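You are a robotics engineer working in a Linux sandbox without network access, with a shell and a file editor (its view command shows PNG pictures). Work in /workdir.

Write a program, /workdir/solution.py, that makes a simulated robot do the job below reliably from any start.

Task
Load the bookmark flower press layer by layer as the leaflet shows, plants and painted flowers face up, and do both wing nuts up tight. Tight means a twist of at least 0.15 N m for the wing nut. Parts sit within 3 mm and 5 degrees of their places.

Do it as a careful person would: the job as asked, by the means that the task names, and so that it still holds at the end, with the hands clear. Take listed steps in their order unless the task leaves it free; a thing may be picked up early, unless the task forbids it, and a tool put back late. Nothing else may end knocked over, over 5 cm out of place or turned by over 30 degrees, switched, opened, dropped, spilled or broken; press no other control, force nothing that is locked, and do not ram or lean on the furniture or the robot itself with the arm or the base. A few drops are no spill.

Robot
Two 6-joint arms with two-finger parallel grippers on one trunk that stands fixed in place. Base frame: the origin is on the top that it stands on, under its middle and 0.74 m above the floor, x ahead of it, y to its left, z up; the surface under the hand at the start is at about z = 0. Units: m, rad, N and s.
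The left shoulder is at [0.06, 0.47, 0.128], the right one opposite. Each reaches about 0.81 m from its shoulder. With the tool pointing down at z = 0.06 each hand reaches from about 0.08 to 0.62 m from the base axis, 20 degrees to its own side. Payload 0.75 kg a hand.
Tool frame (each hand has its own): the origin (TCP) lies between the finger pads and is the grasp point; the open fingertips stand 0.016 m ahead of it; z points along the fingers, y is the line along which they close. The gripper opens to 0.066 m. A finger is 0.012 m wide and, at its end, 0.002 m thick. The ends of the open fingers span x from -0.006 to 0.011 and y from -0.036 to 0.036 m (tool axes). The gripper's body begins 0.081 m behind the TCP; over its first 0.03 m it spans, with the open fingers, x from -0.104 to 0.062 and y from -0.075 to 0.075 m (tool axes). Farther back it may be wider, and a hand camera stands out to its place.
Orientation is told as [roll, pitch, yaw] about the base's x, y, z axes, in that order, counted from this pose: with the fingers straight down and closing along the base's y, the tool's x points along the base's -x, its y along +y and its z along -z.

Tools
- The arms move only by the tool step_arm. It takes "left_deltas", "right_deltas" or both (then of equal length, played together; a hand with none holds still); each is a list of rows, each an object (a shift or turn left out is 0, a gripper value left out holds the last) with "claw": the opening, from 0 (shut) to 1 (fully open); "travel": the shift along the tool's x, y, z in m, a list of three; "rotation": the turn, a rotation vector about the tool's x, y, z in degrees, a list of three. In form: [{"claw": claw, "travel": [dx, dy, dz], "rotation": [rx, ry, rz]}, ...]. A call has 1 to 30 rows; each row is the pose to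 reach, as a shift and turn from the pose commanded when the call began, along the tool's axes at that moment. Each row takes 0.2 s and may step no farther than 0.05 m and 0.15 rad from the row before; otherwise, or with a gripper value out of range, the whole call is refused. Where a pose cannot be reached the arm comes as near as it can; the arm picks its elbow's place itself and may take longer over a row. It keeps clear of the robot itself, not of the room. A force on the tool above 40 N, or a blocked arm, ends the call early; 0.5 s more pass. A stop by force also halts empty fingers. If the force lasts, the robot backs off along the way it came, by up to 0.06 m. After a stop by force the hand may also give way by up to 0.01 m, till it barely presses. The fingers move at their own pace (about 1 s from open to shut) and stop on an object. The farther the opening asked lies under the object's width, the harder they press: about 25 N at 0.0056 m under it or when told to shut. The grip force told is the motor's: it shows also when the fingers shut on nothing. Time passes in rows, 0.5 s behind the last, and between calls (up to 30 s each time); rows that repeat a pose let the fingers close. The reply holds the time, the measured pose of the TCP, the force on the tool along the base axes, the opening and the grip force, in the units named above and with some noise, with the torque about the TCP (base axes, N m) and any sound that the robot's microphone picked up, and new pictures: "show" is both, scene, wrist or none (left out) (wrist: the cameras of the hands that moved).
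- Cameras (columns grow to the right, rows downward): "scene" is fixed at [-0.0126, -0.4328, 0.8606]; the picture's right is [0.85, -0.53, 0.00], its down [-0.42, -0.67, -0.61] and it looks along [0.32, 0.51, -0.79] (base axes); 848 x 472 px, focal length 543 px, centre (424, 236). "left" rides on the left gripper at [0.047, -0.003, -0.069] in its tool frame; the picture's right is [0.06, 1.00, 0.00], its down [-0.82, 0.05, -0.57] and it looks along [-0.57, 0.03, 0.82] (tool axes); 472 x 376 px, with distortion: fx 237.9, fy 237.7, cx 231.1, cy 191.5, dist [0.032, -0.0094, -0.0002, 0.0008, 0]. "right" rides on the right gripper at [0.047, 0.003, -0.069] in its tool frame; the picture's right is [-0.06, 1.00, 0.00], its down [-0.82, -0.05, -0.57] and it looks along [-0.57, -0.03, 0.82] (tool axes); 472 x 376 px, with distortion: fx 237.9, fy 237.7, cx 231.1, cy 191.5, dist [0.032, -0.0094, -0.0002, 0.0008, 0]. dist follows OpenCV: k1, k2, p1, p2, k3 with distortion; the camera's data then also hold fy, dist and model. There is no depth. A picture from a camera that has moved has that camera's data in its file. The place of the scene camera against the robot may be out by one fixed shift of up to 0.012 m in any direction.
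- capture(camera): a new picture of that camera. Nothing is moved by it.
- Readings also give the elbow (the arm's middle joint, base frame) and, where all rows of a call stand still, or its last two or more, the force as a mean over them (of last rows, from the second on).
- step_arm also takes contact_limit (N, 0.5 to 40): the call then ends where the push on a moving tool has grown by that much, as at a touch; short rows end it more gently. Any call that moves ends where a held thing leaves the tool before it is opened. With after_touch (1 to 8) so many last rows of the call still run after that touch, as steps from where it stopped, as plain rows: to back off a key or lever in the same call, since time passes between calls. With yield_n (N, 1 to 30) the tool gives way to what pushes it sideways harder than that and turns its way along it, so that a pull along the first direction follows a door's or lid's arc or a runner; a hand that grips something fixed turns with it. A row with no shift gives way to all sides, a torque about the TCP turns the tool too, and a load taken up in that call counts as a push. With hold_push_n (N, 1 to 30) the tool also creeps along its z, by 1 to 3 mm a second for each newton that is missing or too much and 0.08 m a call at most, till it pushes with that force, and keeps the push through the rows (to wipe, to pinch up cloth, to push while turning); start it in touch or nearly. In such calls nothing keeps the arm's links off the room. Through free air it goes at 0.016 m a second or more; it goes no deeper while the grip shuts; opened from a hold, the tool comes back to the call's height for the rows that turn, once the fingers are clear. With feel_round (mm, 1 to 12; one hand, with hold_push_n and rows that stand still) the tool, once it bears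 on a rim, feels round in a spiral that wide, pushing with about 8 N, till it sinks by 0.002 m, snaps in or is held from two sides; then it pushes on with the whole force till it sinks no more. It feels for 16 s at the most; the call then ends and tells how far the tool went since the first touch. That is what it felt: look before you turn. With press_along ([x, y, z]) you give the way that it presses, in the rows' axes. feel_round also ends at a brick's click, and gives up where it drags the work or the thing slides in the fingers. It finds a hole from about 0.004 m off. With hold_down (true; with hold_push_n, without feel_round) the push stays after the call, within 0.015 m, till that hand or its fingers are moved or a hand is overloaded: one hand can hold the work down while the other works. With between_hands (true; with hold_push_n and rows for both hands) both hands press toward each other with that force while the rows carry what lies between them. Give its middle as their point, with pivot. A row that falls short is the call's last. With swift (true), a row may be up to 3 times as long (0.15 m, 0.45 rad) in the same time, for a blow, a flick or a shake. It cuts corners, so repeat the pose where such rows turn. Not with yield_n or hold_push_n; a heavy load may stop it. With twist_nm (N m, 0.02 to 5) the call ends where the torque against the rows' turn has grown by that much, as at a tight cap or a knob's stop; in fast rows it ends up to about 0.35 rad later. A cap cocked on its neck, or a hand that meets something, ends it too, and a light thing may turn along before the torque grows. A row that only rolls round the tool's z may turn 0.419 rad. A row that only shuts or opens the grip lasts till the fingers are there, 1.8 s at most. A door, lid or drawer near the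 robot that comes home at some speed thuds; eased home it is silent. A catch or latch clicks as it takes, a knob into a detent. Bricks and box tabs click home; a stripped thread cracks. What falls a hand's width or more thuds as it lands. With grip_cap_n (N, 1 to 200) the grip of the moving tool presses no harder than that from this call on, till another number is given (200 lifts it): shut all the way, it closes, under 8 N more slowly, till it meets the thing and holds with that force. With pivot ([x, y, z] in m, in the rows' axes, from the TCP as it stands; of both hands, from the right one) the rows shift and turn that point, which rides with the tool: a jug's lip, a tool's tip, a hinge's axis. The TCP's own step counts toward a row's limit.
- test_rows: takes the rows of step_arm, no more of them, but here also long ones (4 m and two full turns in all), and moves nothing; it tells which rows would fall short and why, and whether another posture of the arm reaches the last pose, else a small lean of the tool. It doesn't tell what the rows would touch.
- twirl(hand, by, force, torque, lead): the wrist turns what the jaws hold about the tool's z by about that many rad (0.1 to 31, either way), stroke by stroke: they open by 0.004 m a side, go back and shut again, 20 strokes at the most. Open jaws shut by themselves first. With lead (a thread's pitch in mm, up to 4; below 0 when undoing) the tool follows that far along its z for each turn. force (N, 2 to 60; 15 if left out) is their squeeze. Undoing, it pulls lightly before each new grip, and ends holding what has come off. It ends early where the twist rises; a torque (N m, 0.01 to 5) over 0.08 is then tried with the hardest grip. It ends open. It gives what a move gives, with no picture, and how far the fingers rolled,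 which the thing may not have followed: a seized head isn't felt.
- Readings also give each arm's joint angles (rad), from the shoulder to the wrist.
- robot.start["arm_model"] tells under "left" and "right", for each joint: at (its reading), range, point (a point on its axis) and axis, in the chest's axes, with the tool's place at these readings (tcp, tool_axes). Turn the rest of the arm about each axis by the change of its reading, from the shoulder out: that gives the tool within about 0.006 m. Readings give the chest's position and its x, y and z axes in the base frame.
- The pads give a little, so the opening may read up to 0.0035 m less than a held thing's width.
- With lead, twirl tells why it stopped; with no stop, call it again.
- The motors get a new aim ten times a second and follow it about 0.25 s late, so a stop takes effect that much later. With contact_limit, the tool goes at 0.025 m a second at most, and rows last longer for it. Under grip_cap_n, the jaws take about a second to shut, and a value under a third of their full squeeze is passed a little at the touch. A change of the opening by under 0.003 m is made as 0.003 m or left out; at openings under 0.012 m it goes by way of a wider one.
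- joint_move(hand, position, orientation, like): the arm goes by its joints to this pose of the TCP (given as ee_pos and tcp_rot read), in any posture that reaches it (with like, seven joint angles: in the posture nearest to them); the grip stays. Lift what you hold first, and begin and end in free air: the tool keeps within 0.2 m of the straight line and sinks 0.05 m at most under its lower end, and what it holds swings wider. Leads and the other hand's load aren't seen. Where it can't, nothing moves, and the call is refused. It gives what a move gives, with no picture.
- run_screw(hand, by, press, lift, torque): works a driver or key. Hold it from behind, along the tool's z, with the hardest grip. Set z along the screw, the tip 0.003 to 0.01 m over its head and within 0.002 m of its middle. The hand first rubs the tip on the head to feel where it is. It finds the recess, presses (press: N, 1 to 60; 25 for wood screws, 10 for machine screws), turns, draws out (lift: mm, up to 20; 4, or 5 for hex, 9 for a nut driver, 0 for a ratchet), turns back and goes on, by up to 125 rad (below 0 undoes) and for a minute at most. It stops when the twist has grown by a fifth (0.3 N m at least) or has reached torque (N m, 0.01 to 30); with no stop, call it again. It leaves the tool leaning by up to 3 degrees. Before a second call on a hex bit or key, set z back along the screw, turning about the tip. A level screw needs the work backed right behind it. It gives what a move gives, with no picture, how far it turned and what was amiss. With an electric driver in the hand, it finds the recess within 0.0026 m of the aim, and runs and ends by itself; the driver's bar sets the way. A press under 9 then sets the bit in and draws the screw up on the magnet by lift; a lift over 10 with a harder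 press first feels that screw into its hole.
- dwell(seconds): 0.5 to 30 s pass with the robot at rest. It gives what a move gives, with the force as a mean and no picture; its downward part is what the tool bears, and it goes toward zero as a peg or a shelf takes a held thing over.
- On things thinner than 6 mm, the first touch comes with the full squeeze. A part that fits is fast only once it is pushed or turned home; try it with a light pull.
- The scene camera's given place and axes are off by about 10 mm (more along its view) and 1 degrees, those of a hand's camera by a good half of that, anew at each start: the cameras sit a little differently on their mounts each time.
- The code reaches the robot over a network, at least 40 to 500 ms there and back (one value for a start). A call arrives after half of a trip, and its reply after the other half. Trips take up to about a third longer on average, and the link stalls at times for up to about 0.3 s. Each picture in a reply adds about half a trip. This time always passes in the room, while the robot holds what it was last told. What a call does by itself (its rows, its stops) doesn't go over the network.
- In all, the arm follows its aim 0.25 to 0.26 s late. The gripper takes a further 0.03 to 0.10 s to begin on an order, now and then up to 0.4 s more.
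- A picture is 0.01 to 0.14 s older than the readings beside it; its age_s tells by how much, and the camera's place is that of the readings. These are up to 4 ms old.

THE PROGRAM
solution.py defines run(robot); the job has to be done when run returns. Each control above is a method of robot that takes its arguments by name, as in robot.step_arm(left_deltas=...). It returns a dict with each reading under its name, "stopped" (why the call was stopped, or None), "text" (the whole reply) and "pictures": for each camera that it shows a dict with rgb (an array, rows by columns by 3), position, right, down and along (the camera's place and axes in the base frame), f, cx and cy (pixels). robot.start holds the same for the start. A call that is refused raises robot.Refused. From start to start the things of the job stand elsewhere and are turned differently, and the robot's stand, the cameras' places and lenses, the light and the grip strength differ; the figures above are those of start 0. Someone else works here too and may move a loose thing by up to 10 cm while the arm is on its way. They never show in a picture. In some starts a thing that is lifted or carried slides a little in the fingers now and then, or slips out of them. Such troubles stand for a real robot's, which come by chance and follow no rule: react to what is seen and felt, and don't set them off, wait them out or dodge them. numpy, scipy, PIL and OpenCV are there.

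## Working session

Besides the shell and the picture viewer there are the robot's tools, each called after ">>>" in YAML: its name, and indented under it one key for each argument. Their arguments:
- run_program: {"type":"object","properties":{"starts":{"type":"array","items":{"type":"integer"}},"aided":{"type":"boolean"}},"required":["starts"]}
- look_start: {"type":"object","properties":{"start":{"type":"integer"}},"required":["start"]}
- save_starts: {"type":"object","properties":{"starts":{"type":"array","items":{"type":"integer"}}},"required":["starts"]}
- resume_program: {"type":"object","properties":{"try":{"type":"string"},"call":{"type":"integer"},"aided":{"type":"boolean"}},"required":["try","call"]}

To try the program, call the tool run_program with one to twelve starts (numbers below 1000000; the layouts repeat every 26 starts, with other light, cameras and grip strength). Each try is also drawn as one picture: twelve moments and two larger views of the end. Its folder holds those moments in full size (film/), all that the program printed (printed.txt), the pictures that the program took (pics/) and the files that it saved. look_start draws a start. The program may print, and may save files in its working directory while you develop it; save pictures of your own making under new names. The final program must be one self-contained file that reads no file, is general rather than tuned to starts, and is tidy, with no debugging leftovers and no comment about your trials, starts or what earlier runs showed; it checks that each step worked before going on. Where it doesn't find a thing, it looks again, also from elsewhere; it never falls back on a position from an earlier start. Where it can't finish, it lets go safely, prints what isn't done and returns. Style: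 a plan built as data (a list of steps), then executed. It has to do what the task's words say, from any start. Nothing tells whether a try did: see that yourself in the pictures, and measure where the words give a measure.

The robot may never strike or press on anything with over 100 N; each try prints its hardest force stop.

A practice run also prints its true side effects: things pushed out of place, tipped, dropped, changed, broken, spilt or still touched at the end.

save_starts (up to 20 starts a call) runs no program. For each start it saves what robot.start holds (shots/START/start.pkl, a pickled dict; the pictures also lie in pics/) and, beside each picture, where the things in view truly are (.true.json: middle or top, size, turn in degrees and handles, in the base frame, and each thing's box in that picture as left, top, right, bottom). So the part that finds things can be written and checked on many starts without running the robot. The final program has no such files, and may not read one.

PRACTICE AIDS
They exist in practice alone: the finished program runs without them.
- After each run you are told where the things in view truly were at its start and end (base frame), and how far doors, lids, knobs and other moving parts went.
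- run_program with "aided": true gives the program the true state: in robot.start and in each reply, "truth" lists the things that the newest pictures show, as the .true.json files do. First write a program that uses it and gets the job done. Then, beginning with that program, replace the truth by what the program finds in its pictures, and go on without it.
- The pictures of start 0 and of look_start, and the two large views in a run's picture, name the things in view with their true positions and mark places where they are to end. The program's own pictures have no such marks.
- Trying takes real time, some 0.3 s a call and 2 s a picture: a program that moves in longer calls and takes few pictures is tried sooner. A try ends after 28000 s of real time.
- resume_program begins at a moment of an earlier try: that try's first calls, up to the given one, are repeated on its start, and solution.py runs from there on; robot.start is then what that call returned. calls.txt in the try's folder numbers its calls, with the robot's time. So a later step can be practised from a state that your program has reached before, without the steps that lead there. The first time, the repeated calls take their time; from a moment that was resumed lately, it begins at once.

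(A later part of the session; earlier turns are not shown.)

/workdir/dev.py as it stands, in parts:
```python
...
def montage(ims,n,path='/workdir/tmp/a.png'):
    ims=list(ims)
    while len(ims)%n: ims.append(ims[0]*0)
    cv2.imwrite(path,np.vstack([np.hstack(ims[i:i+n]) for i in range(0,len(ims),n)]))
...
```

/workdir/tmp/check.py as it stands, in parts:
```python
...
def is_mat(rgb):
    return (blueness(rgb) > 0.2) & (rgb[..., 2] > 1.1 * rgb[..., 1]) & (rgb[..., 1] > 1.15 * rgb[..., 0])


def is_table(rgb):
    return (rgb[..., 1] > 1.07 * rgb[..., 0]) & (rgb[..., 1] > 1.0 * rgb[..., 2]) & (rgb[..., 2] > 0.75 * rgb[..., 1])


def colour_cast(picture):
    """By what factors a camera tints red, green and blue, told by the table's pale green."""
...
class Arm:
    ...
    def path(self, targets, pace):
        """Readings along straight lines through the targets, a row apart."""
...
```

```bash
cd /workdir; cat > tmp/t_exp.py <<'E'
import sys; sys.path.insert(0,'/workdir')
from dev import *
rows=[]
for d in sorted(glob.glob('/workdir/shots/*'),key=lambda d:int(d.split('/')[-1])):
    for h in ('left','right'):
        rgb=cv2.imread(f'{d}/pics/000_{h}.png')[...,::-1].astype(np.float32)
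        m=is_mat(rgb); t=is_table(rgb)
        g=rgb.mean(2); m2=cv2.erode(np.uint8(m),np.ones((7,7)))>0
        noise=1.48*np.median(np.abs(g-cv2.blur(g,(5,5)))[m2]) if m2.sum()>100 else 0
        sharp=np.percentile(np.abs(cv2.Laplacian(g,cv2.CV_32F)),99.5)/max(1,np.percentile(np.hypot(*np.gradient(cv2.GaussianBlur(g,(0,0),2))),99.5))
        rows.append((int(d.split('/')[-1]),h,int(np.median(rgb[m][:,2])) if m.sum()>500 else -1,int(np.median(rgb[t][:,1])) if t.sum()>500 else -1,int(rgb.mean()),round(float(noise),1),round(float(sharp),1),np.round(colour_cast({'rgb':rgb}),2).tolist()))
print(len(rows))
for k,name in ((2,'mat'),(3,'table'),(5,'noise'),(6,'sharp')):
    r=sorted([x for x in rows if x[k]>0],key=lambda x:x[k]); print(name,np.percentile([x[k] for x in r],[5,25,50,75,95]),[(x[0],x[1][0],x[k]) for x in r[:5]+r[-6:]])
c=np.array([x[7] for x in rows]); print(np.percentile(c,[0,5,50,95,100],axis=0).T)
E
python tmp/t_exp.py
```

```text
92
mat [ 81.65  91.75 102.   111.   126.45] [(8, 'r', 68), (1001, 'r', 76), (8, 'l', 79), (1007, 'r', 79), (5, 'r', 80), (18, 'l', 126), (16, 'l', 127), (1002, 'l', 127), (6, 'l', 130), (25, 'l', 131), (9, 'l', 133)]
table [ 80.   101.   124.   143.   166.45] [(18, 'r', 29), (0, 'r', 35), (23, 'r', 73), (24, 'r', 77), (10, 'r', 80), (3, 'l', 166), (1003, 'l', 167), (4, 'l', 173), (9, 'l', 173), (25, 'l', 183), (14, 'l', 184)]
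noise [1.    1.3   1.8   2.225 2.8  ] [(22, 'r', 0.8), (19, 'r', 0.9), (1016, 'r', 0.9), (0, 'r', 1.0), (3, 'r', 1.0), (7, 'l', 2.8), (21, 'l', 2.8), (1009, 'r', 2.9), (1015, 'l', 2.9), (10, 'l', 3.1), (23, 'l', 3.2)]
sharp [1.6   2.4   3.2   4.4   5.545] [(24, 'r', 1.2), (15, 'r', 1.5), (24, 'l', 1.5), (1011, 'l', 1.5), (9, 'l', 1.6), (1005, 'r', 5.5), (1005, 'l', 5.6), (1015, 'l', 5.6), (11, 'l', 5.8), (1007, 'l', 5.8), (1018, 'l', 6.0)]
[[0.88   0.9255 1.     1.08   1.1   ]
 [1.     1.     1.     1.     1.    ]
 [0.88   0.911  0.985  1.05   1.12  ]]
```

>>> save_starts:
  starts: [130,115,1020,1021,1022,1023,1024,1025,1026,1027,1028,1029,1030,1031,1032,1033,1034,1035,1036,1037]

```text
shots/130: start.pkl, pics/000_scene.true.json, pics/000_right.true.json, pics/000_left.true.json
shots/115: start.pkl, pics/000_scene.true.json, pics/000_right.true.json, pics/000_left.true.json
shots/1020: start.pkl, pics/000_scene.true.json, pics/000_right.true.json, pics/000_left.true.json
shots/1021: start.pkl, pics/000_scene.true.json, pics/000_right.true.json, pics/000_left.true.json
shots/1022: start.pkl, pics/000_scene.true.json, pics/000_right.true.json, pics/000_left.true.json
shots/1023: start.pkl, pics/000_scene.true.json, pics/000_right.true.json, pics/000_left.true.json
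shots/1024: start.pkl, pics/000_scene.true.json, pics/000_right.true.json, pics/000_left.true.json
shots/1025: start.pkl, pics/000_scene.true.json, pics/000_right.true.json, pics/000_left.true.json
shots/1026: start.pkl, pics/000_scene.true.json, pics/000_right.true.json, pics/000_left.true.json
shots/1027: start.pkl, pics/000_scene.true.json, pics/000_right.true.json, pics/000_left.true.json
shots/1028: start.pkl, pics/000_scene.true.json, pics/000_right.true.json, pics/000_left.true.json
shots/1029: start.pkl, pics/000_scene.true.json, pics/000_right.true.json, pics/000_left.true.json
shots/1030: start.pkl, pics/000_scene.true.json, pics/000_right.true.json, pics/000_left.true.json
shots/1031: start.pkl, pics/000_scene.true.json, pics/000_right.true.json, pics/000_left.true.json
shots/1032: start.pkl, pics/000_scene.true.json, pics/000_right.true.json, pics/000_left.true.json
shots/1033: start.pkl, pics/000_scene.true.json, pics/000_right.true.json, pics/000_left.true.json
shots/1034: start.pkl, pics/000_scene.true.json, pics/000_right.true.json, pics/000_left.true.json
shots/1035: start.pkl, pics/000_scene.true.json, pics/000_right.true.json, pics/000_left.true.json
shots/1036: start.pkl, pics/000_scene.true.json, pics/000_right.true.json, pics/000_left.true.json
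shots/1037: start.pkl, pics/000_scene.true.json, pics/000_right.true.json, pics/000_left.true.json
```

>>> save_starts:
  starts: [1038,1039,1040,1041,1042,1043,1044,1045,1046,1047,1048,1049,1050,1051,1052,1053,1054,1055,1056,1057]

```text
shots/1038: start.pkl, pics/000_scene.true.json, pics/000_right.true.json, pics/000_left.true.json
shots/1039: start.pkl, pics/000_scene.true.json, pics/000_right.true.json, pics/000_left.true.json
shots/1040: start.pkl, pics/000_scene.true.json, pics/000_right.true.json, pics/000_left.true.json
shots/1041: start.pkl, pics/000_scene.true.json, pics/000_right.true.json, pics/000_left.true.json
shots/1042: start.pkl, pics/000_scene.true.json, pics/000_right.true.json, pics/000_left.true.json
shots/1043: start.pkl, pics/000_scene.true.json, pics/000_right.true.json, pics/000_left.true.json
shots/1044: start.pkl, pics/000_scene.true.json, pics/000_right.true.json, pics/000_left.true.json
shots/1045: start.pkl, pics/000_scene.true.json, pics/000_right.true.json, pics/000_left.true.json
shots/1046: start.pkl, pics/000_scene.true.json, pics/000_right.true.json, pics/000_left.true.json
shots/1047: start.pkl, pics/000_scene.true.json, pics/000_right.true.json, pics/000_left.true.json
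shots/1048: start.pkl, pics/000_scene.true.json, pics/000_right.true.json, pics/000_left.true.json
shots/1049: start.pkl, pics/000_scene.true.json, pics/000_right.true.json, pics/000_left.true.json
shots/1050: start.pkl, pics/000_scene.true.json, pics/000_right.true.json, pics/000_left.true.json
shots/1051: start.pkl, pics/000_scene.true.json, pics/000_right.true.json, pics/000_left.true.json
shots/1052: start.pkl, pics/000_scene.true.json, pics/000_right.true.json, pics/000_left.true.json
shots/1053: start.pkl, pics/000_scene.true.json, pics/000_right.true.json, pics/000_left.true.json
shots/1054: start.pkl, pics/000_scene.true.json, pics/000_right.true.json, pics/000_left.true.json
shots/1055: start.pkl, pics/000_scene.true.json, pics/000_right.true.json, pics/000_left.true.json
shots/1056: start.pkl, pics/000_scene.true.json, pics/000_right.true.json, pics/000_left.true.json
shots/1057: start.pkl, pics/000_scene.true.json, pics/000_right.true.json, pics/000_left.true.json
```

>>> save_starts:
  starts: [1058,1059,1060,1061,1062,1063,1064,1065,1066,1067,1068,1069,1070,1071,1072,1073,1074,1075,1076,1077]

```text
shots/1058: start.pkl, pics/000_scene.true.json, pics/000_right.true.json, pics/000_left.true.json
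shots/1059: start.pkl, pics/000_scene.true.json, pics/000_right.true.json, pics/000_left.true.json
shots/1060: start.pkl, pics/000_scene.true.json, pics/000_right.true.json, pics/000_left.true.json
shots/1061: start.pkl, pics/000_scene.true.json, pics/000_right.true.json, pics/000_left.true.json
shots/1062: start.pkl, pics/000_scene.true.json, pics/000_right.true.json, pics/000_left.true.json
shots/1063: start.pkl, pics/000_scene.true.json, pics/000_right.true.json, pics/000_left.true.json
shots/1064: start.pkl, pics/000_scene.true.json, pics/000_right.true.json, pics/000_left.true.json
shots/1065: start.pkl, pics/000_scene.true.json, pics/000_right.true.json, pics/000_left.true.json
shots/1066: start.pkl, pics/000_scene.true.json, pics/000_right.true.json, pics/000_left.true.json
shots/1067: start.pkl, pics/000_scene.true.json, pics/000_right.true.json, pics/000_left.true.json
shots/1068: start.pkl, pics/000_scene.true.json, pics/000_right.true.json, pics/000_left.true.json
shots/1069: start.pkl, pics/000_scene.true.json, pics/000_right.true.json, pics/000_left.true.json
shots/1070: start.pkl, pics/000_scene.true.json, pics/000_right.true.json, pics/000_left.true.json
shots/1071: start.pkl, pics/000_scene.true.json, pics/000_right.true.json, pics/000_left.true.json
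shots/1072: start.pkl, pics/000_scene.true.json, pics/000_right.true.json, pics/000_left.true.json
shots/1073: start.pkl, pics/000_scene.true.json, pics/000_right.true.json, pics/000_left.true.json
shots/1074: start.pkl, pics/000_scene.true.json, pics/000_right.true.json, pics/000_left.true.json
shots/1075: start.pkl, pics/000_scene.true.json, pics/000_right.true.json, pics/000_left.true.json
shots/1076: start.pkl, pics/000_scene.true.json, pics/000_right.true.json, pics/000_left.true.json
shots/1077: start.pkl, pics/000_scene.true.json, pics/000_right.true.json, pics/000_left.true.json
```

>>> save_starts:
  starts: [1078,1079,1080,1081,1082,1083,1084,1085,1086,1087,1088,1089,1090,1091,1092,1093,1094,1095,1096,1097]

```text
shots/1078: start.pkl, pics/000_scene.true.json, pics/000_right.true.json, pics/000_left.true.json
shots/1079: start.pkl, pics/000_scene.true.json, pics/000_right.true.json, pics/000_left.true.json
shots/1080: start.pkl, pics/000_scene.true.json, pics/000_right.true.json, pics/000_left.true.json
shots/1081: start.pkl, pics/000_scene.true.json, pics/000_right.true.json, pics/000_left.true.json
shots/1082: start.pkl, pics/000_scene.true.json, pics/000_right.true.json, pics/000_left.true.json
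shots/1083: start.pkl, pics/000_scene.true.json, pics/000_right.true.json, pics/000_left.true.json
shots/1084: start.pkl, pics/000_scene.true.json, pics/000_right.true.json, pics/000_left.true.json
shots/1085: start.pkl, pics/000_scene.true.json, pics/000_right.true.json, pics/000_left.true.json
shots/1086: start.pkl, pics/000_scene.true.json, pics/000_right.true.json, pics/000_left.true.json
shots/1087: start.pkl, pics/000_scene.true.json, pics/000_right.true.json, pics/000_left.true.json
shots/1088: start.pkl, pics/000_scene.true.json, pics/000_right.true.json, pics/000_left.true.json
shots/1089: start.pkl, pics/000_scene.true.json, pics/000_right.true.json, pics/000_left.true.json
shots/1090: start.pkl, pics/000_scene.true.json, pics/000_right.true.json, pics/000_left.true.json
shots/1091: start.pkl, pics/000_scene.true.json, pics/000_right.true.json, pics/000_left.true.json
shots/1092: start.pkl, pics/000_scene.true.json, pics/000_right.true.json, pics/000_left.true.json
shots/1093: start.pkl, pics/000_scene.true.json, pics/000_right.true.json, pics/000_left.true.json
shots/1094: start.pkl, pics/000_scene.true.json, pics/000_right.true.json, pics/000_left.true.json
shots/1095: start.pkl, pics/000_scene.true.json, pics/000_right.true.json, pics/000_left.true.json
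shots/1096: start.pkl, pics/000_scene.true.json, pics/000_right.true.json, pics/000_left.true.json
shots/1097: start.pkl, pics/000_scene.true.json, pics/000_right.true.json, pics/000_left.true.json
```

```bash
cd /workdir && python tmp/t_exp.py; python - <<'E'
from dev import *
ims=[]
for s in (130,115):
  for h in ('left','right'):
    im=cv2.imread(f'shots/{s}/pics/000_{h}.png'); rgb=im[...,::-1].astype(np.float32)
    print(s,h,np.median(rgb[is_mat(rgb)][:,2]),rgb.mean(), np.percentile(rgb.mean(2),[50,75,90,99]))
r=[]
for d in glob.glob('shots/*'):
  for h in ('left','right'):
    rgb=cv2.imread(f'{d}/pics/000_{h}.png')[...,::-1].astype(np.float32)
    r.append((round(float(rgb.mean())),d[6:],h[0],int(np.median(rgb[is_mat(rgb)][:,2])) if is_mat(rgb).sum()>500 else 0))
r.sort(); print(r[:8],r[-10:])
r2=sorted([x for x in r if x[3]],key=lambda x:x[3])
for x in r2[:4]+r2[-8:]:
    im=cv2.resize(cv2.imread(f"shots/{x[1]}/pics/000_{'left' if x[2]=='l' else 'right'}.png"),None,fx=.75,fy=.75,interpolation=cv2.INTER_AREA); cv2.putText(im,f'{x[1]}{x[2]} {x[3]}',(5,20),0,.7,(0,0,255),2); ims.append(im)
montage(ims,4)
E
```

```text
252
mat [ 79.55  92.   101.   111.   126.45] [(8, 'r', 68), (1040, 'r', 74), (1062, 'l', 75), (1001, 'r', 76), (1027, 'l', 77), (1024, 'r', 134), (1038, 'l', 136), (1097, 'l', 136), (1077, 'r', 140), (1064, 'l', 145), (130, 'l', 182)]
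table [ 85.55 101.75 122.   143.   164.9 ] [(18, 'r', 29), (0, 'r', 35), (23, 'r', 73), (1049, 'r', 73), (1072, 'r', 76), (1064, 'l', 177), (1091, 'l', 177), (1031, 'l', 182), (25, 'l', 183), (14, 'l', 184), (130, 'l', 223)]
noise [0.955 1.2   1.65  2.2   2.7  ] [(1021, 'l', 0.7), (22, 'r', 0.8), (1037, 'l', 0.8), (19, 'r', 0.9), (1016, 'r', 0.9), (1092, 'r', 2.8), (1009, 'r', 2.9), (1015, 'l', 2.9), (1088, 'l', 2.9), (10, 'l', 3.1), (23, 'l', 3.2)]
sharp [1.5 2.3 2.9 4.1 5.5] [(24, 'r', 1.2), (1049, 'r', 1.2), (1054, 'r', 1.3), (1052, 'l', 1.4), (1052, 'r', 1.4), (1007, 'l', 5.8), (1045, 'r', 5.9), (1018, 'l', 6.0), (130, 'l', 6.1), (1085, 'r', 6.3), (1057, 'l', 6.4)]
[[0.88   0.93   1.     1.08   1.11  ]
 [1.     1.     1.     1.     1.    ]
 [0.88   0.9155 0.98   1.05   1.12  ]]
130 left 182.0 145.61925 [145.     225.     253.6667 255.    ]
130 right 86.0 70.62519 [ 60.     106.6667 155.     224.    ]
115 left 126.0 105.49131 [104.     165.6667 201.3333 246.    ]
115 right 113.0 98.16877 [ 89.6667 144.3333 199.6667 244.3333]
[(61, '1027', 'l', 77), (62, '1062', 'l', 75), (64, '8', 'r', 68), (66, '1075', 'r', 78), (69, '1001', 'r', 76), (71, '10', 'r', 87), (71, '1003', 'r', 89), (71, '1013', 'r', 83)] [(109, '1017', 'l', 107), (109, '1020', 'l', 133), (110, '1028', 'r', 100), (112, '1015', 'l', 104), (112, '25', 'l', 131), (115, '1064', 'l', 145), (116, '14', 'l', 115), (119, '1097', 'l', 136), (125, '4', 'l', 115), (146, '130', 'l', 182)]
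```

View /workdir/tmp/a.png

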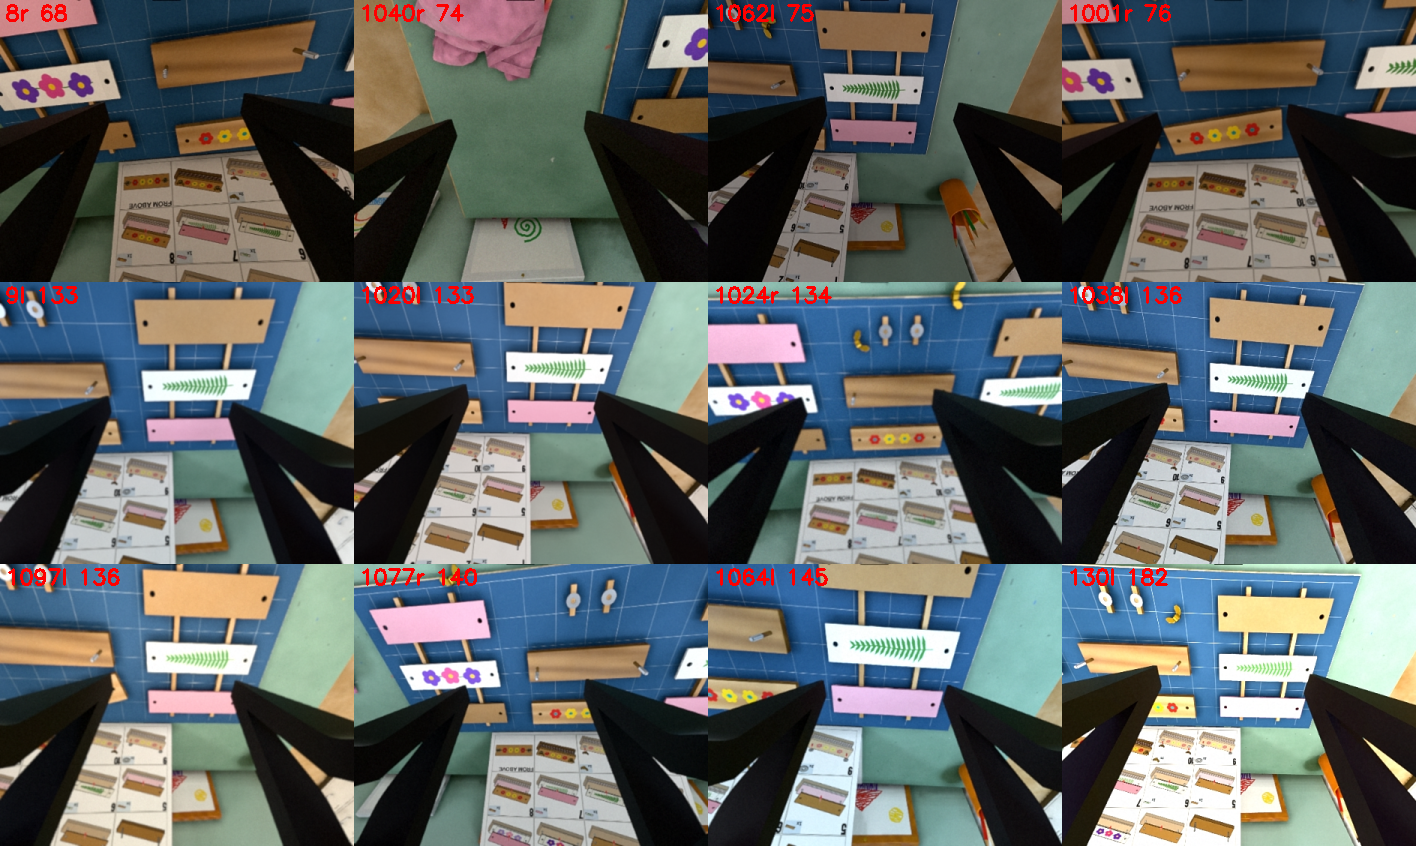

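```bash
cd /workdir; ls; wc -l src/*; cat build.sh; cat src/f_find.py
```

```text
build.sh
dev.py
downstat.py
e1.py
e2.py
e3.py
ed.py
exp
fake.py
final.py
last.py
nutstat.py
pics
runs
seg.py
shots
solution.py
src
start0
t.py
t1.py
t10.py
t11.py
t12.py
t13.py
t14.py
t15.py
t16.py
t17.py
t18.py
t2.py
t20.py
t21.py
t22.py
t3.py
t4.py
t5.py
t6.py
t7.py
t8.py
t9.py
tab.py
timing.py
tmp
tr.py
v.py
   151 src/a_geom.py
   115 src/b_view.py
   119 src/c_grid.py
   285 src/d_edges.py
   117 src/e_nut.py
   288 src/f_find.py
    49 src/g_room.py
   387 src/h_arm.py
   499 src/m_job.py
   236 src/n_nuts.py
   273 src/o_screw.py
    79 src/w_debug.py
    87 src/z_main.py
  2685 total
#!/bin/bash
cat /workdir/src/[a-w]_*.py ${1:-/workdir/src/z_main.py} > /workdir/solution.py


# ---------------------------------------------------------------- finding parts

SHAPES = {'card': STRIP, 'pansy sheet': STRIP, 'blotter': STRIP, 'fern sheet': STRIP,
          'top board': BOARD, 'base': BASE, 'washer': WASHER, 'wing nut': NUT}
RAIL_TOP, BOARD_TOP = 0.017, 0.058
ON_MAT = np.array([0.01, 0.01, 1e-5, 1e-4, 1e-4, 0.1])


class Part:
    """A thing that was seen: what it is, its pose over the mat, the share of its outline that fits, and the picture."""

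    def __init__(self, kind, pose, share, view, guesses=()):
        self.kind, self.shape, self.pose, self.share = kind, SHAPES[kind], pose, share
        self.view, self.guesses = view, list(guesses)

    @property
    def middle(self):
        return apply(self.pose, np.mean(self.shape.box, 0))


def distinct(parts):
    """The parts, without those that are only a poorer fit of another."""
    parts = sorted(parts, key=lambda part: -part.share)
    return [part for rank, part in enumerate(parts)
            if all(np.linalg.norm(part.middle - better.middle) > 0.015 for better in parts[:rank])]


def materials(rgb):
    """Masks of what the colours may be made of."""
    shape = rgb.shape[:-1]
    hsv = cv2.cvtColor(np.asarray(rgb, np.float32).reshape(-1, 1, 3) / 255, cv2.COLOR_RGB2HSV).reshape(*shape, 3)
    hue, colour, light = hsv[..., 0], hsv[..., 1], hsv[..., 2]
    glaring = light > 0.88

    def hues(low, high):
        return (hue - low) % 360 < high - low

    return {'ground': is_mat(rgb) | (is_table(rgb) & (colour > 0.1) & (colour < 0.4)),
            'wood': (hues(20, np.where(glaring, 56, 42)) & (colour > np.where(glaring, 0.2, 0.28))
                     & (colour < 0.7) & (light > 0.25)),
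            'pink': hues(295, 370) & (colour > np.where(glaring, 0.04, 0.12)) & (colour < 0.42) & (light > 0.35),
            'white': (colour < 0.21) & (light > 0.42),
            'grey': (colour < 0.22) & (light > 0.25),
            'steel': (colour < 0.22) & (light > 0.25) & ~is_table(rgb),
            'green': hues(75, 150) & (colour > 0.28),
            'violet': hues(250, 345) & (colour > 0.42) & (light > 0.3),
            'brass': hues(39, 68) & (colour > 0.62) & (light > 0.14),
            'paint': (hues(-15, 14) | hues(45, 65)) & (colour > 0.6) & (light > 0.4)}


class TopView:
    """A picture laid out flat at one height, as seen from above."""

    def __init__(self, view, z, step, reach):
        height = view.pose[2, 3] - z
        self.middle = view.pose[:2, 3] + 0.8 * height * view.pose[:2, 2]
        self.step, self.size = step, 2 * int(min(reach, 2.2 * height) / step)
        self.spots = self.place(np.stack(np.meshgrid(*[np.arange(self.size)] * 2), -1))
        points = np.concatenate([self.spots, np.full((self.size, self.size, 1), z)], -1)
        pixels = view.project(points).astype(np.float32)
        self.rgb = cv2.remap(view.rgb, pixels[..., 0], pixels[..., 1], cv2.INTER_LINEAR)
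        self.clear = view.clear(pixels) & (apply(inverse(view.pose), points)[..., 2] > 0.02)
        self.clear &= np.linalg.norm(self.spots - view.pose[:2, 3], axis=-1) < 2.6 * height

    def place(self, cells):
        return self.middle + (np.asarray(cells) - self.size / 2) * self.step

    def oblongs(self, evidence, half):
        """Places and yaws of oblongs of this size; evidence is above zero on them and below it on the ground."""
        image = np.dstack([evidence, np.maximum(evidence, 0)]).astype(np.float32) * self.clear[..., None]
        inner = tuple(int(n) | 1 for n in 2 * half / self.step)
        outer = tuple(n + 2 * int(0.008 / self.step) for n in inner)
        best, yaws = np.zeros(evidence.shape, np.float32), np.zeros(evidence.shape)
        for yaw in range(0, 180, 5):
            matrix = cv2.getRotationMatrix2D((self.size / 2, self.size / 2), yaw, 1)
            turned = cv2.warpAffine(image, matrix, evidence.shape)
            inside = cv2.boxFilter(turned, -1, inner, normalize=False, borderType=cv2.BORDER_CONSTANT)
            around = cv2.boxFilter(turned[..., 1], -1, outer, normalize=False, borderType=cv2.BORDER_CONSTANT)
            score = (inside[..., 0] - 1.5 * (around - inside[..., 1])) / np.prod(inner)
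            score = cv2.warpAffine(score, matrix, evidence.shape, flags=cv2.WARP_INVERSE_MAP | cv2.INTER_LINEAR)
            yaws[score > best] = np.radians(yaw)
            best = np.maximum(best, score)
        found = []
        while best.max() > 0.25 and len(found) < 5:
            at = np.unravel_index(best.argmax(), best.shape)
            found.append((*self.spots[at], yaws[at]))
            local = (self.spots - self.spots[at]) @ turn([0, 0, yaws[at]])[:2, :2]
            best[(np.abs(local) < half * [1.7, 1.5]).all(-1)] = 0
        return found


def shares_on(view, points):
    """How much of the points shows, and the shares of the materials there."""
    pixels = view.project(points)
    shown = view.clear(pixels) & (apply(inverse(view.pose), points)[:, 2] > 0.02)
    masks = materials(sample(view.rgb, pixels))
    return shown.mean(), {name: (mask & shown).sum() / max(shown.sum(), 1) for name, mask in masks.items()}


def is_grained(view, pose):
    """Whether a slab's face is streaked along its length, as wood is and card is not."""
    x, y = np.meshgrid(np.linspace(-0.06, 0.06, 32), np.linspace(-0.021, 0.021, 15), indexing='ij')
    pixels = view.project(apply(pose, np.stack([x, y, 0 * x], -1))).reshape(8, 4, 15, 2)
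    whole = view.clear(pixels).all((1, 2))
    if whole.sum() < 3:
        return False
    profiles = np.log(sample(view.rgb, pixels[whole]).sum(-1).mean(1) + 1).T
    smooth = np.vander(y[0], 3) @ np.polyfit(y[0], profiles, 2)
    return np.median((profiles - smooth).std(0)) > 0.035


def slab_kind(view, pose):
    """What a slab is, told by its face; None where too little of it shows."""
    shown, share = shares_on(view, apply(pose, STRIP.face()))
    if shown < 0.5:
        return None
    if share['white'] > 0.35 and max(share['green'], share['violet']) > 0.04:
        return 'fern sheet' if share['green'] > share['violet'] else 'pansy sheet'
    if share['pink'] > (0.05 if share['white'] > 0.9 else 0.75):
        return 'blotter'
    if share['wood'] > 0.5 and share['paint'] > 0.05:
        return 'top board'
    return 'card' if share['wood'] > 0.8 else None


def has_bolts(view, pose, stack_top):
    """Whether a slab at this pose has the bolts standing on it."""
    press = flat_frame(*pose[:2, 3], BASE_TOP, yaw_of(pose))
    looks = [shares_on(view, apply(press, shaft)) for shaft in Bolts(stack_top).shafts()]
    return any(shown > 0.5 and share['grey'] > 0.6 for shown, share in looks)


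def fit_lying(views, shape, guess):
    """The pose of a flat part that lies still, laid level where it is so, and the share of its outline that fits."""
    pose, share, cover = fit_outline(views, shape, guess, np.array([0.01, 0.01, 0.008, 0.08, 0.08, 0.1]))
    levels = np.array([BOARD_TOP, RAIL_TOP, MAT_TOP, 0.0]) + shape.height
    level = levels[np.abs(levels - pose[2, 3]).argmin()]
    if abs(level - pose[2, 3]) < 0.002 + 3 * np.sqrt(cover[2, 2]):
        eye = views[0].pose[:3, 3]
        middle = eye + (pose[:3, 3] - eye) * (level - eye[2]) / (pose[2, 3] - eye[2])
        flat, flat_share, _ = fit_outline(views, shape, flat_frame(*middle, yaw_of(pose)),
                                          np.array([0.005, 0.005, 1e-5, 1e-4, 1e-4, 0.05]), (5, 3, 2, 1.5))
        if flat_share > share - 0.08:
            return flat, flat_share
    return pose, share


def fit_leaning(views, shape, guess):
    """Like fit_lying, but the part may also lean steeply against something."""
    pose, share = fit_lying(views, shape, guess)
    if share > 0.88:
        return pose, share
    if shape is WASHER:
        spread, reaches = np.array([0.01, 0.01, 0.008, 0.4, 0.4, 0.4]), (10, 6, 3, 2, 1.5)
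        starts = [frame(turn(0.7 * way), guess[:3, 3]) for way in circle(8)[0]]
    else:
        spread, reaches = np.array([0.02, 0.02, 0.02, 0.3, 0.15, 0.15]), (24, 16, 10, 6, 3, 2, 1.5)
        starts = [guess @ frame(turn([roll, pitch, 0])) for roll in (0, 0.5, -0.5) for pitch in (0, 0.2, -0.2)]
    fits = [fit_outline(views, shape, start, spread, reaches, guess)[:2] for start in starts]
    leaning = max(fits, key=lambda fit: fit[1])
    return leaning if leaning[1] > share + 0.12 and leaning[0][2, 2] > 0.1 else (pose, share)


def fit_held(view, shape, held):
    """How a part sits in the fingers, searched from how it sat before, and the share of its outline that fits."""
    pinch = frame(None, (0.003, 0, 0.011))
    if shape is WASHER:
        spread, pitches, enough = np.array([0.001, 0.001, 0.001, 0.03, 0.2, 0.02]), (0, -0.3, 0.3, -0.6, 0.6), 0.9
    else:
        spread, pitches, enough = np.array([0.004, 0.001, 0.005, 0.03, 0.06, 0.02]), (0, 0.12, -0.12, 0.26, -0.26), 0.7
    fits = []
    for slide in ((0, 0, 0), (0, 0, 0.003), (-0.006, 0, 0.002), (0.006, 0, 0.002)):
        for pitch in pitches:
            guess = view.tool @ pinch @ frame(turn([0, pitch, 0]), slide) @ inverse(pinch) @ held
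            pose, share, _ = fit_outline([view], shape, guess, spread * (1 + any(slide)), (8, 4, 2, 1.5), view.tool)
            fits.append((inverse(view.tool) @ pose, share))
            if share > enough:
                break
        best = max(fits, key=lambda fit: fit[1] - 0.15 * angle_between(fit[0][:3, 2], held[:3, 2]))
        if best[1] > 0.7:
            break
    return best


def slab_guesses(view, z):
    above = TopView(view, z, 0.002, 0.42)
    masks = materials(above.rgb)
    faces = (masks['wood'] | masks['paint'], masks['pink'], masks['white'] | masks['green'] | masks['violet'])
    return [flat_frame(x, y, z, yaw) for face in faces
            for x, y, yaw in above.oblongs(1.0 * face - (masks['ground'] & ~face), STRIP.half + 0.001)]


def find_slabs(view, floor, fit=fit_lying):
    """The boards and sheets that a picture shows lying at about this height."""
    parts = []
    for guess in slab_guesses(view, floor + 0.008):
        kind = slab_kind(view, guess)
        if kind is None:
            continue
        pose, share = fit([view], SHAPES[kind], guess)
        if share > 0.6 and -0.002 < pose[2, 3] < 0.09 and slab_kind(view, pose) == kind:
            if kind != 'card' or not is_grained(view, pose):
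                parts.append(Part(kind, pose, share, view))
    return distinct(parts)


def find_leaning_slabs(view, floor):
    return distinct(find_slabs(view, floor, fit_leaning) + find_slabs(view, floor + 0.02, fit_leaning))


def find_presses(view, kind, stack_top):
    """The poses at which a picture shows the press with this kind of layer on top."""
    for guess in slab_guesses(view, stack_top):
        if slab_kind(view, guess) == ('card' if kind == 'base' else kind):
            pose, share, _ = fit_outline([view], SHAPES[kind], guess, ON_MAT)
            if share > 0.5 and has_bolts(view, pose, stack_top):
                yield flat_frame(*pose[:2, 3], BASE_TOP, np.pi / 2 + wrap(yaw_of(pose) - np.pi / 2, np.pi))


def is_washer(view, pose):
    """Whether the picture shows steel where a washer at this pose would be, but not in its hole or round it."""
    hole, face, around = (shares_on(view, apply(pose, radius * circle(32)[0]))[1]['steel']
                          for radius in (0.0012, 0.0068, 0.014))
    return hole < 0.7 and face > 0.8 and around < 0.4


def find_washers(view, floor, fit=fit_lying, least=0.55):
    above = TopView(view, floor + 0.004, 0.001, 0.25)
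    grey = np.float32(materials(above.rgb)['steel'] & above.clear)
    radius = np.hypot(*np.meshgrid(*[np.arange(-16, 17)] * 2))
    face, around = (radius > 4) & (radius < 8.6), (radius > 12) & (radius < 16)
    score = cv2.filter2D(grey, -1, np.float32(face / face.sum() - around / around.sum()))
    parts = []
    for _ in range(6):
        at = np.unravel_index(score.argmax(), score.shape)
        if score[at] < least:
            break
        score[np.linalg.norm(above.spots - above.spots[at], axis=-1) < 0.015] = 0
        pose, share = fit([view], WASHER, flat_frame(*above.spots[at], floor + 0.004, 0))
        if share > 0.6 and -0.004 < pose[2, 3] < 0.07 and is_washer(view, pose):
            parts.append(Part('washer', pose, share, view))
    return parts


def find_leaning_washers(view, floor):
    return find_washers(view, floor, fit_leaning, 0.3)


NUT_SPREAD = np.array([0.006, 0.006, 0.006, 0.3, 0.3, 0.3])


def brass_blobs(view):
    """For each patch of brass its pixels: as they are, and with the pale glare that adjoins them."""
    soft = cv2.GaussianBlur(view.rgb, (0, 0), 0.7)
    brass = materials(soft)['brass'] & (view.hidden == 0)
    patches, count = ndimage.label(ndimage.binary_dilation(brass, iterations=2))
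    warm, _ = ndimage.label(brass | ((brassiness(soft) > 0.2) & (view.hidden == 0)))
    for number in range(1, count + 1):
        patch = brass & (patches == number)
        if patch.sum() >= 15:
            yield [np.argwhere(mask)[:, ::-1].astype(float) for mask in (patch, np.isin(warm, warm[patch]))]


def fit_nut(views, guesses):
    """The best of the fits from these guesses: the pose and the share of its outline that fits."""
    fits = [fit_outline(views, NUT, guess, NUT_SPREAD, (6, 4, 3, 2, 2))[:2] for guess in guesses]
    return max(fits, key=lambda fit: fit[1], default=(None, 0.0))


def is_brass(view, pose):
    """Whether the picture is brass-coloured where a nut at this pose would show."""
    colours = view.rgb[(NUT.mask(view, pose) > 0) & (view.hidden == 0)]
    least = np.where(brassiness(colours) > 0.6, 0.57, 0.645)
    yellow = (colours[:, 1] - colours[:, 2] > least * (colours[:, 0] - colours[:, 2])) & (brassiness(colours) > 0.2)
    return len(colours) > 20 and yellow.mean() > 0.45


def find_nuts(view, floor):
    parts = []
    for blobs in brass_blobs(view):
        if np.linalg.norm(view.on_level(blobs[0].mean(0), floor) - view.pose[:3, 3]) < 0.42:
            guesses = [guess for blob in blobs for guess in NUT.guesses(view, blob, floor, 4)]
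            pose, share = fit_nut([view], guesses)
            if share > 0.55 and is_brass(view, pose):
                parts.append(Part('wing nut', pose, share, view, guesses))
    return distinct(parts)
```

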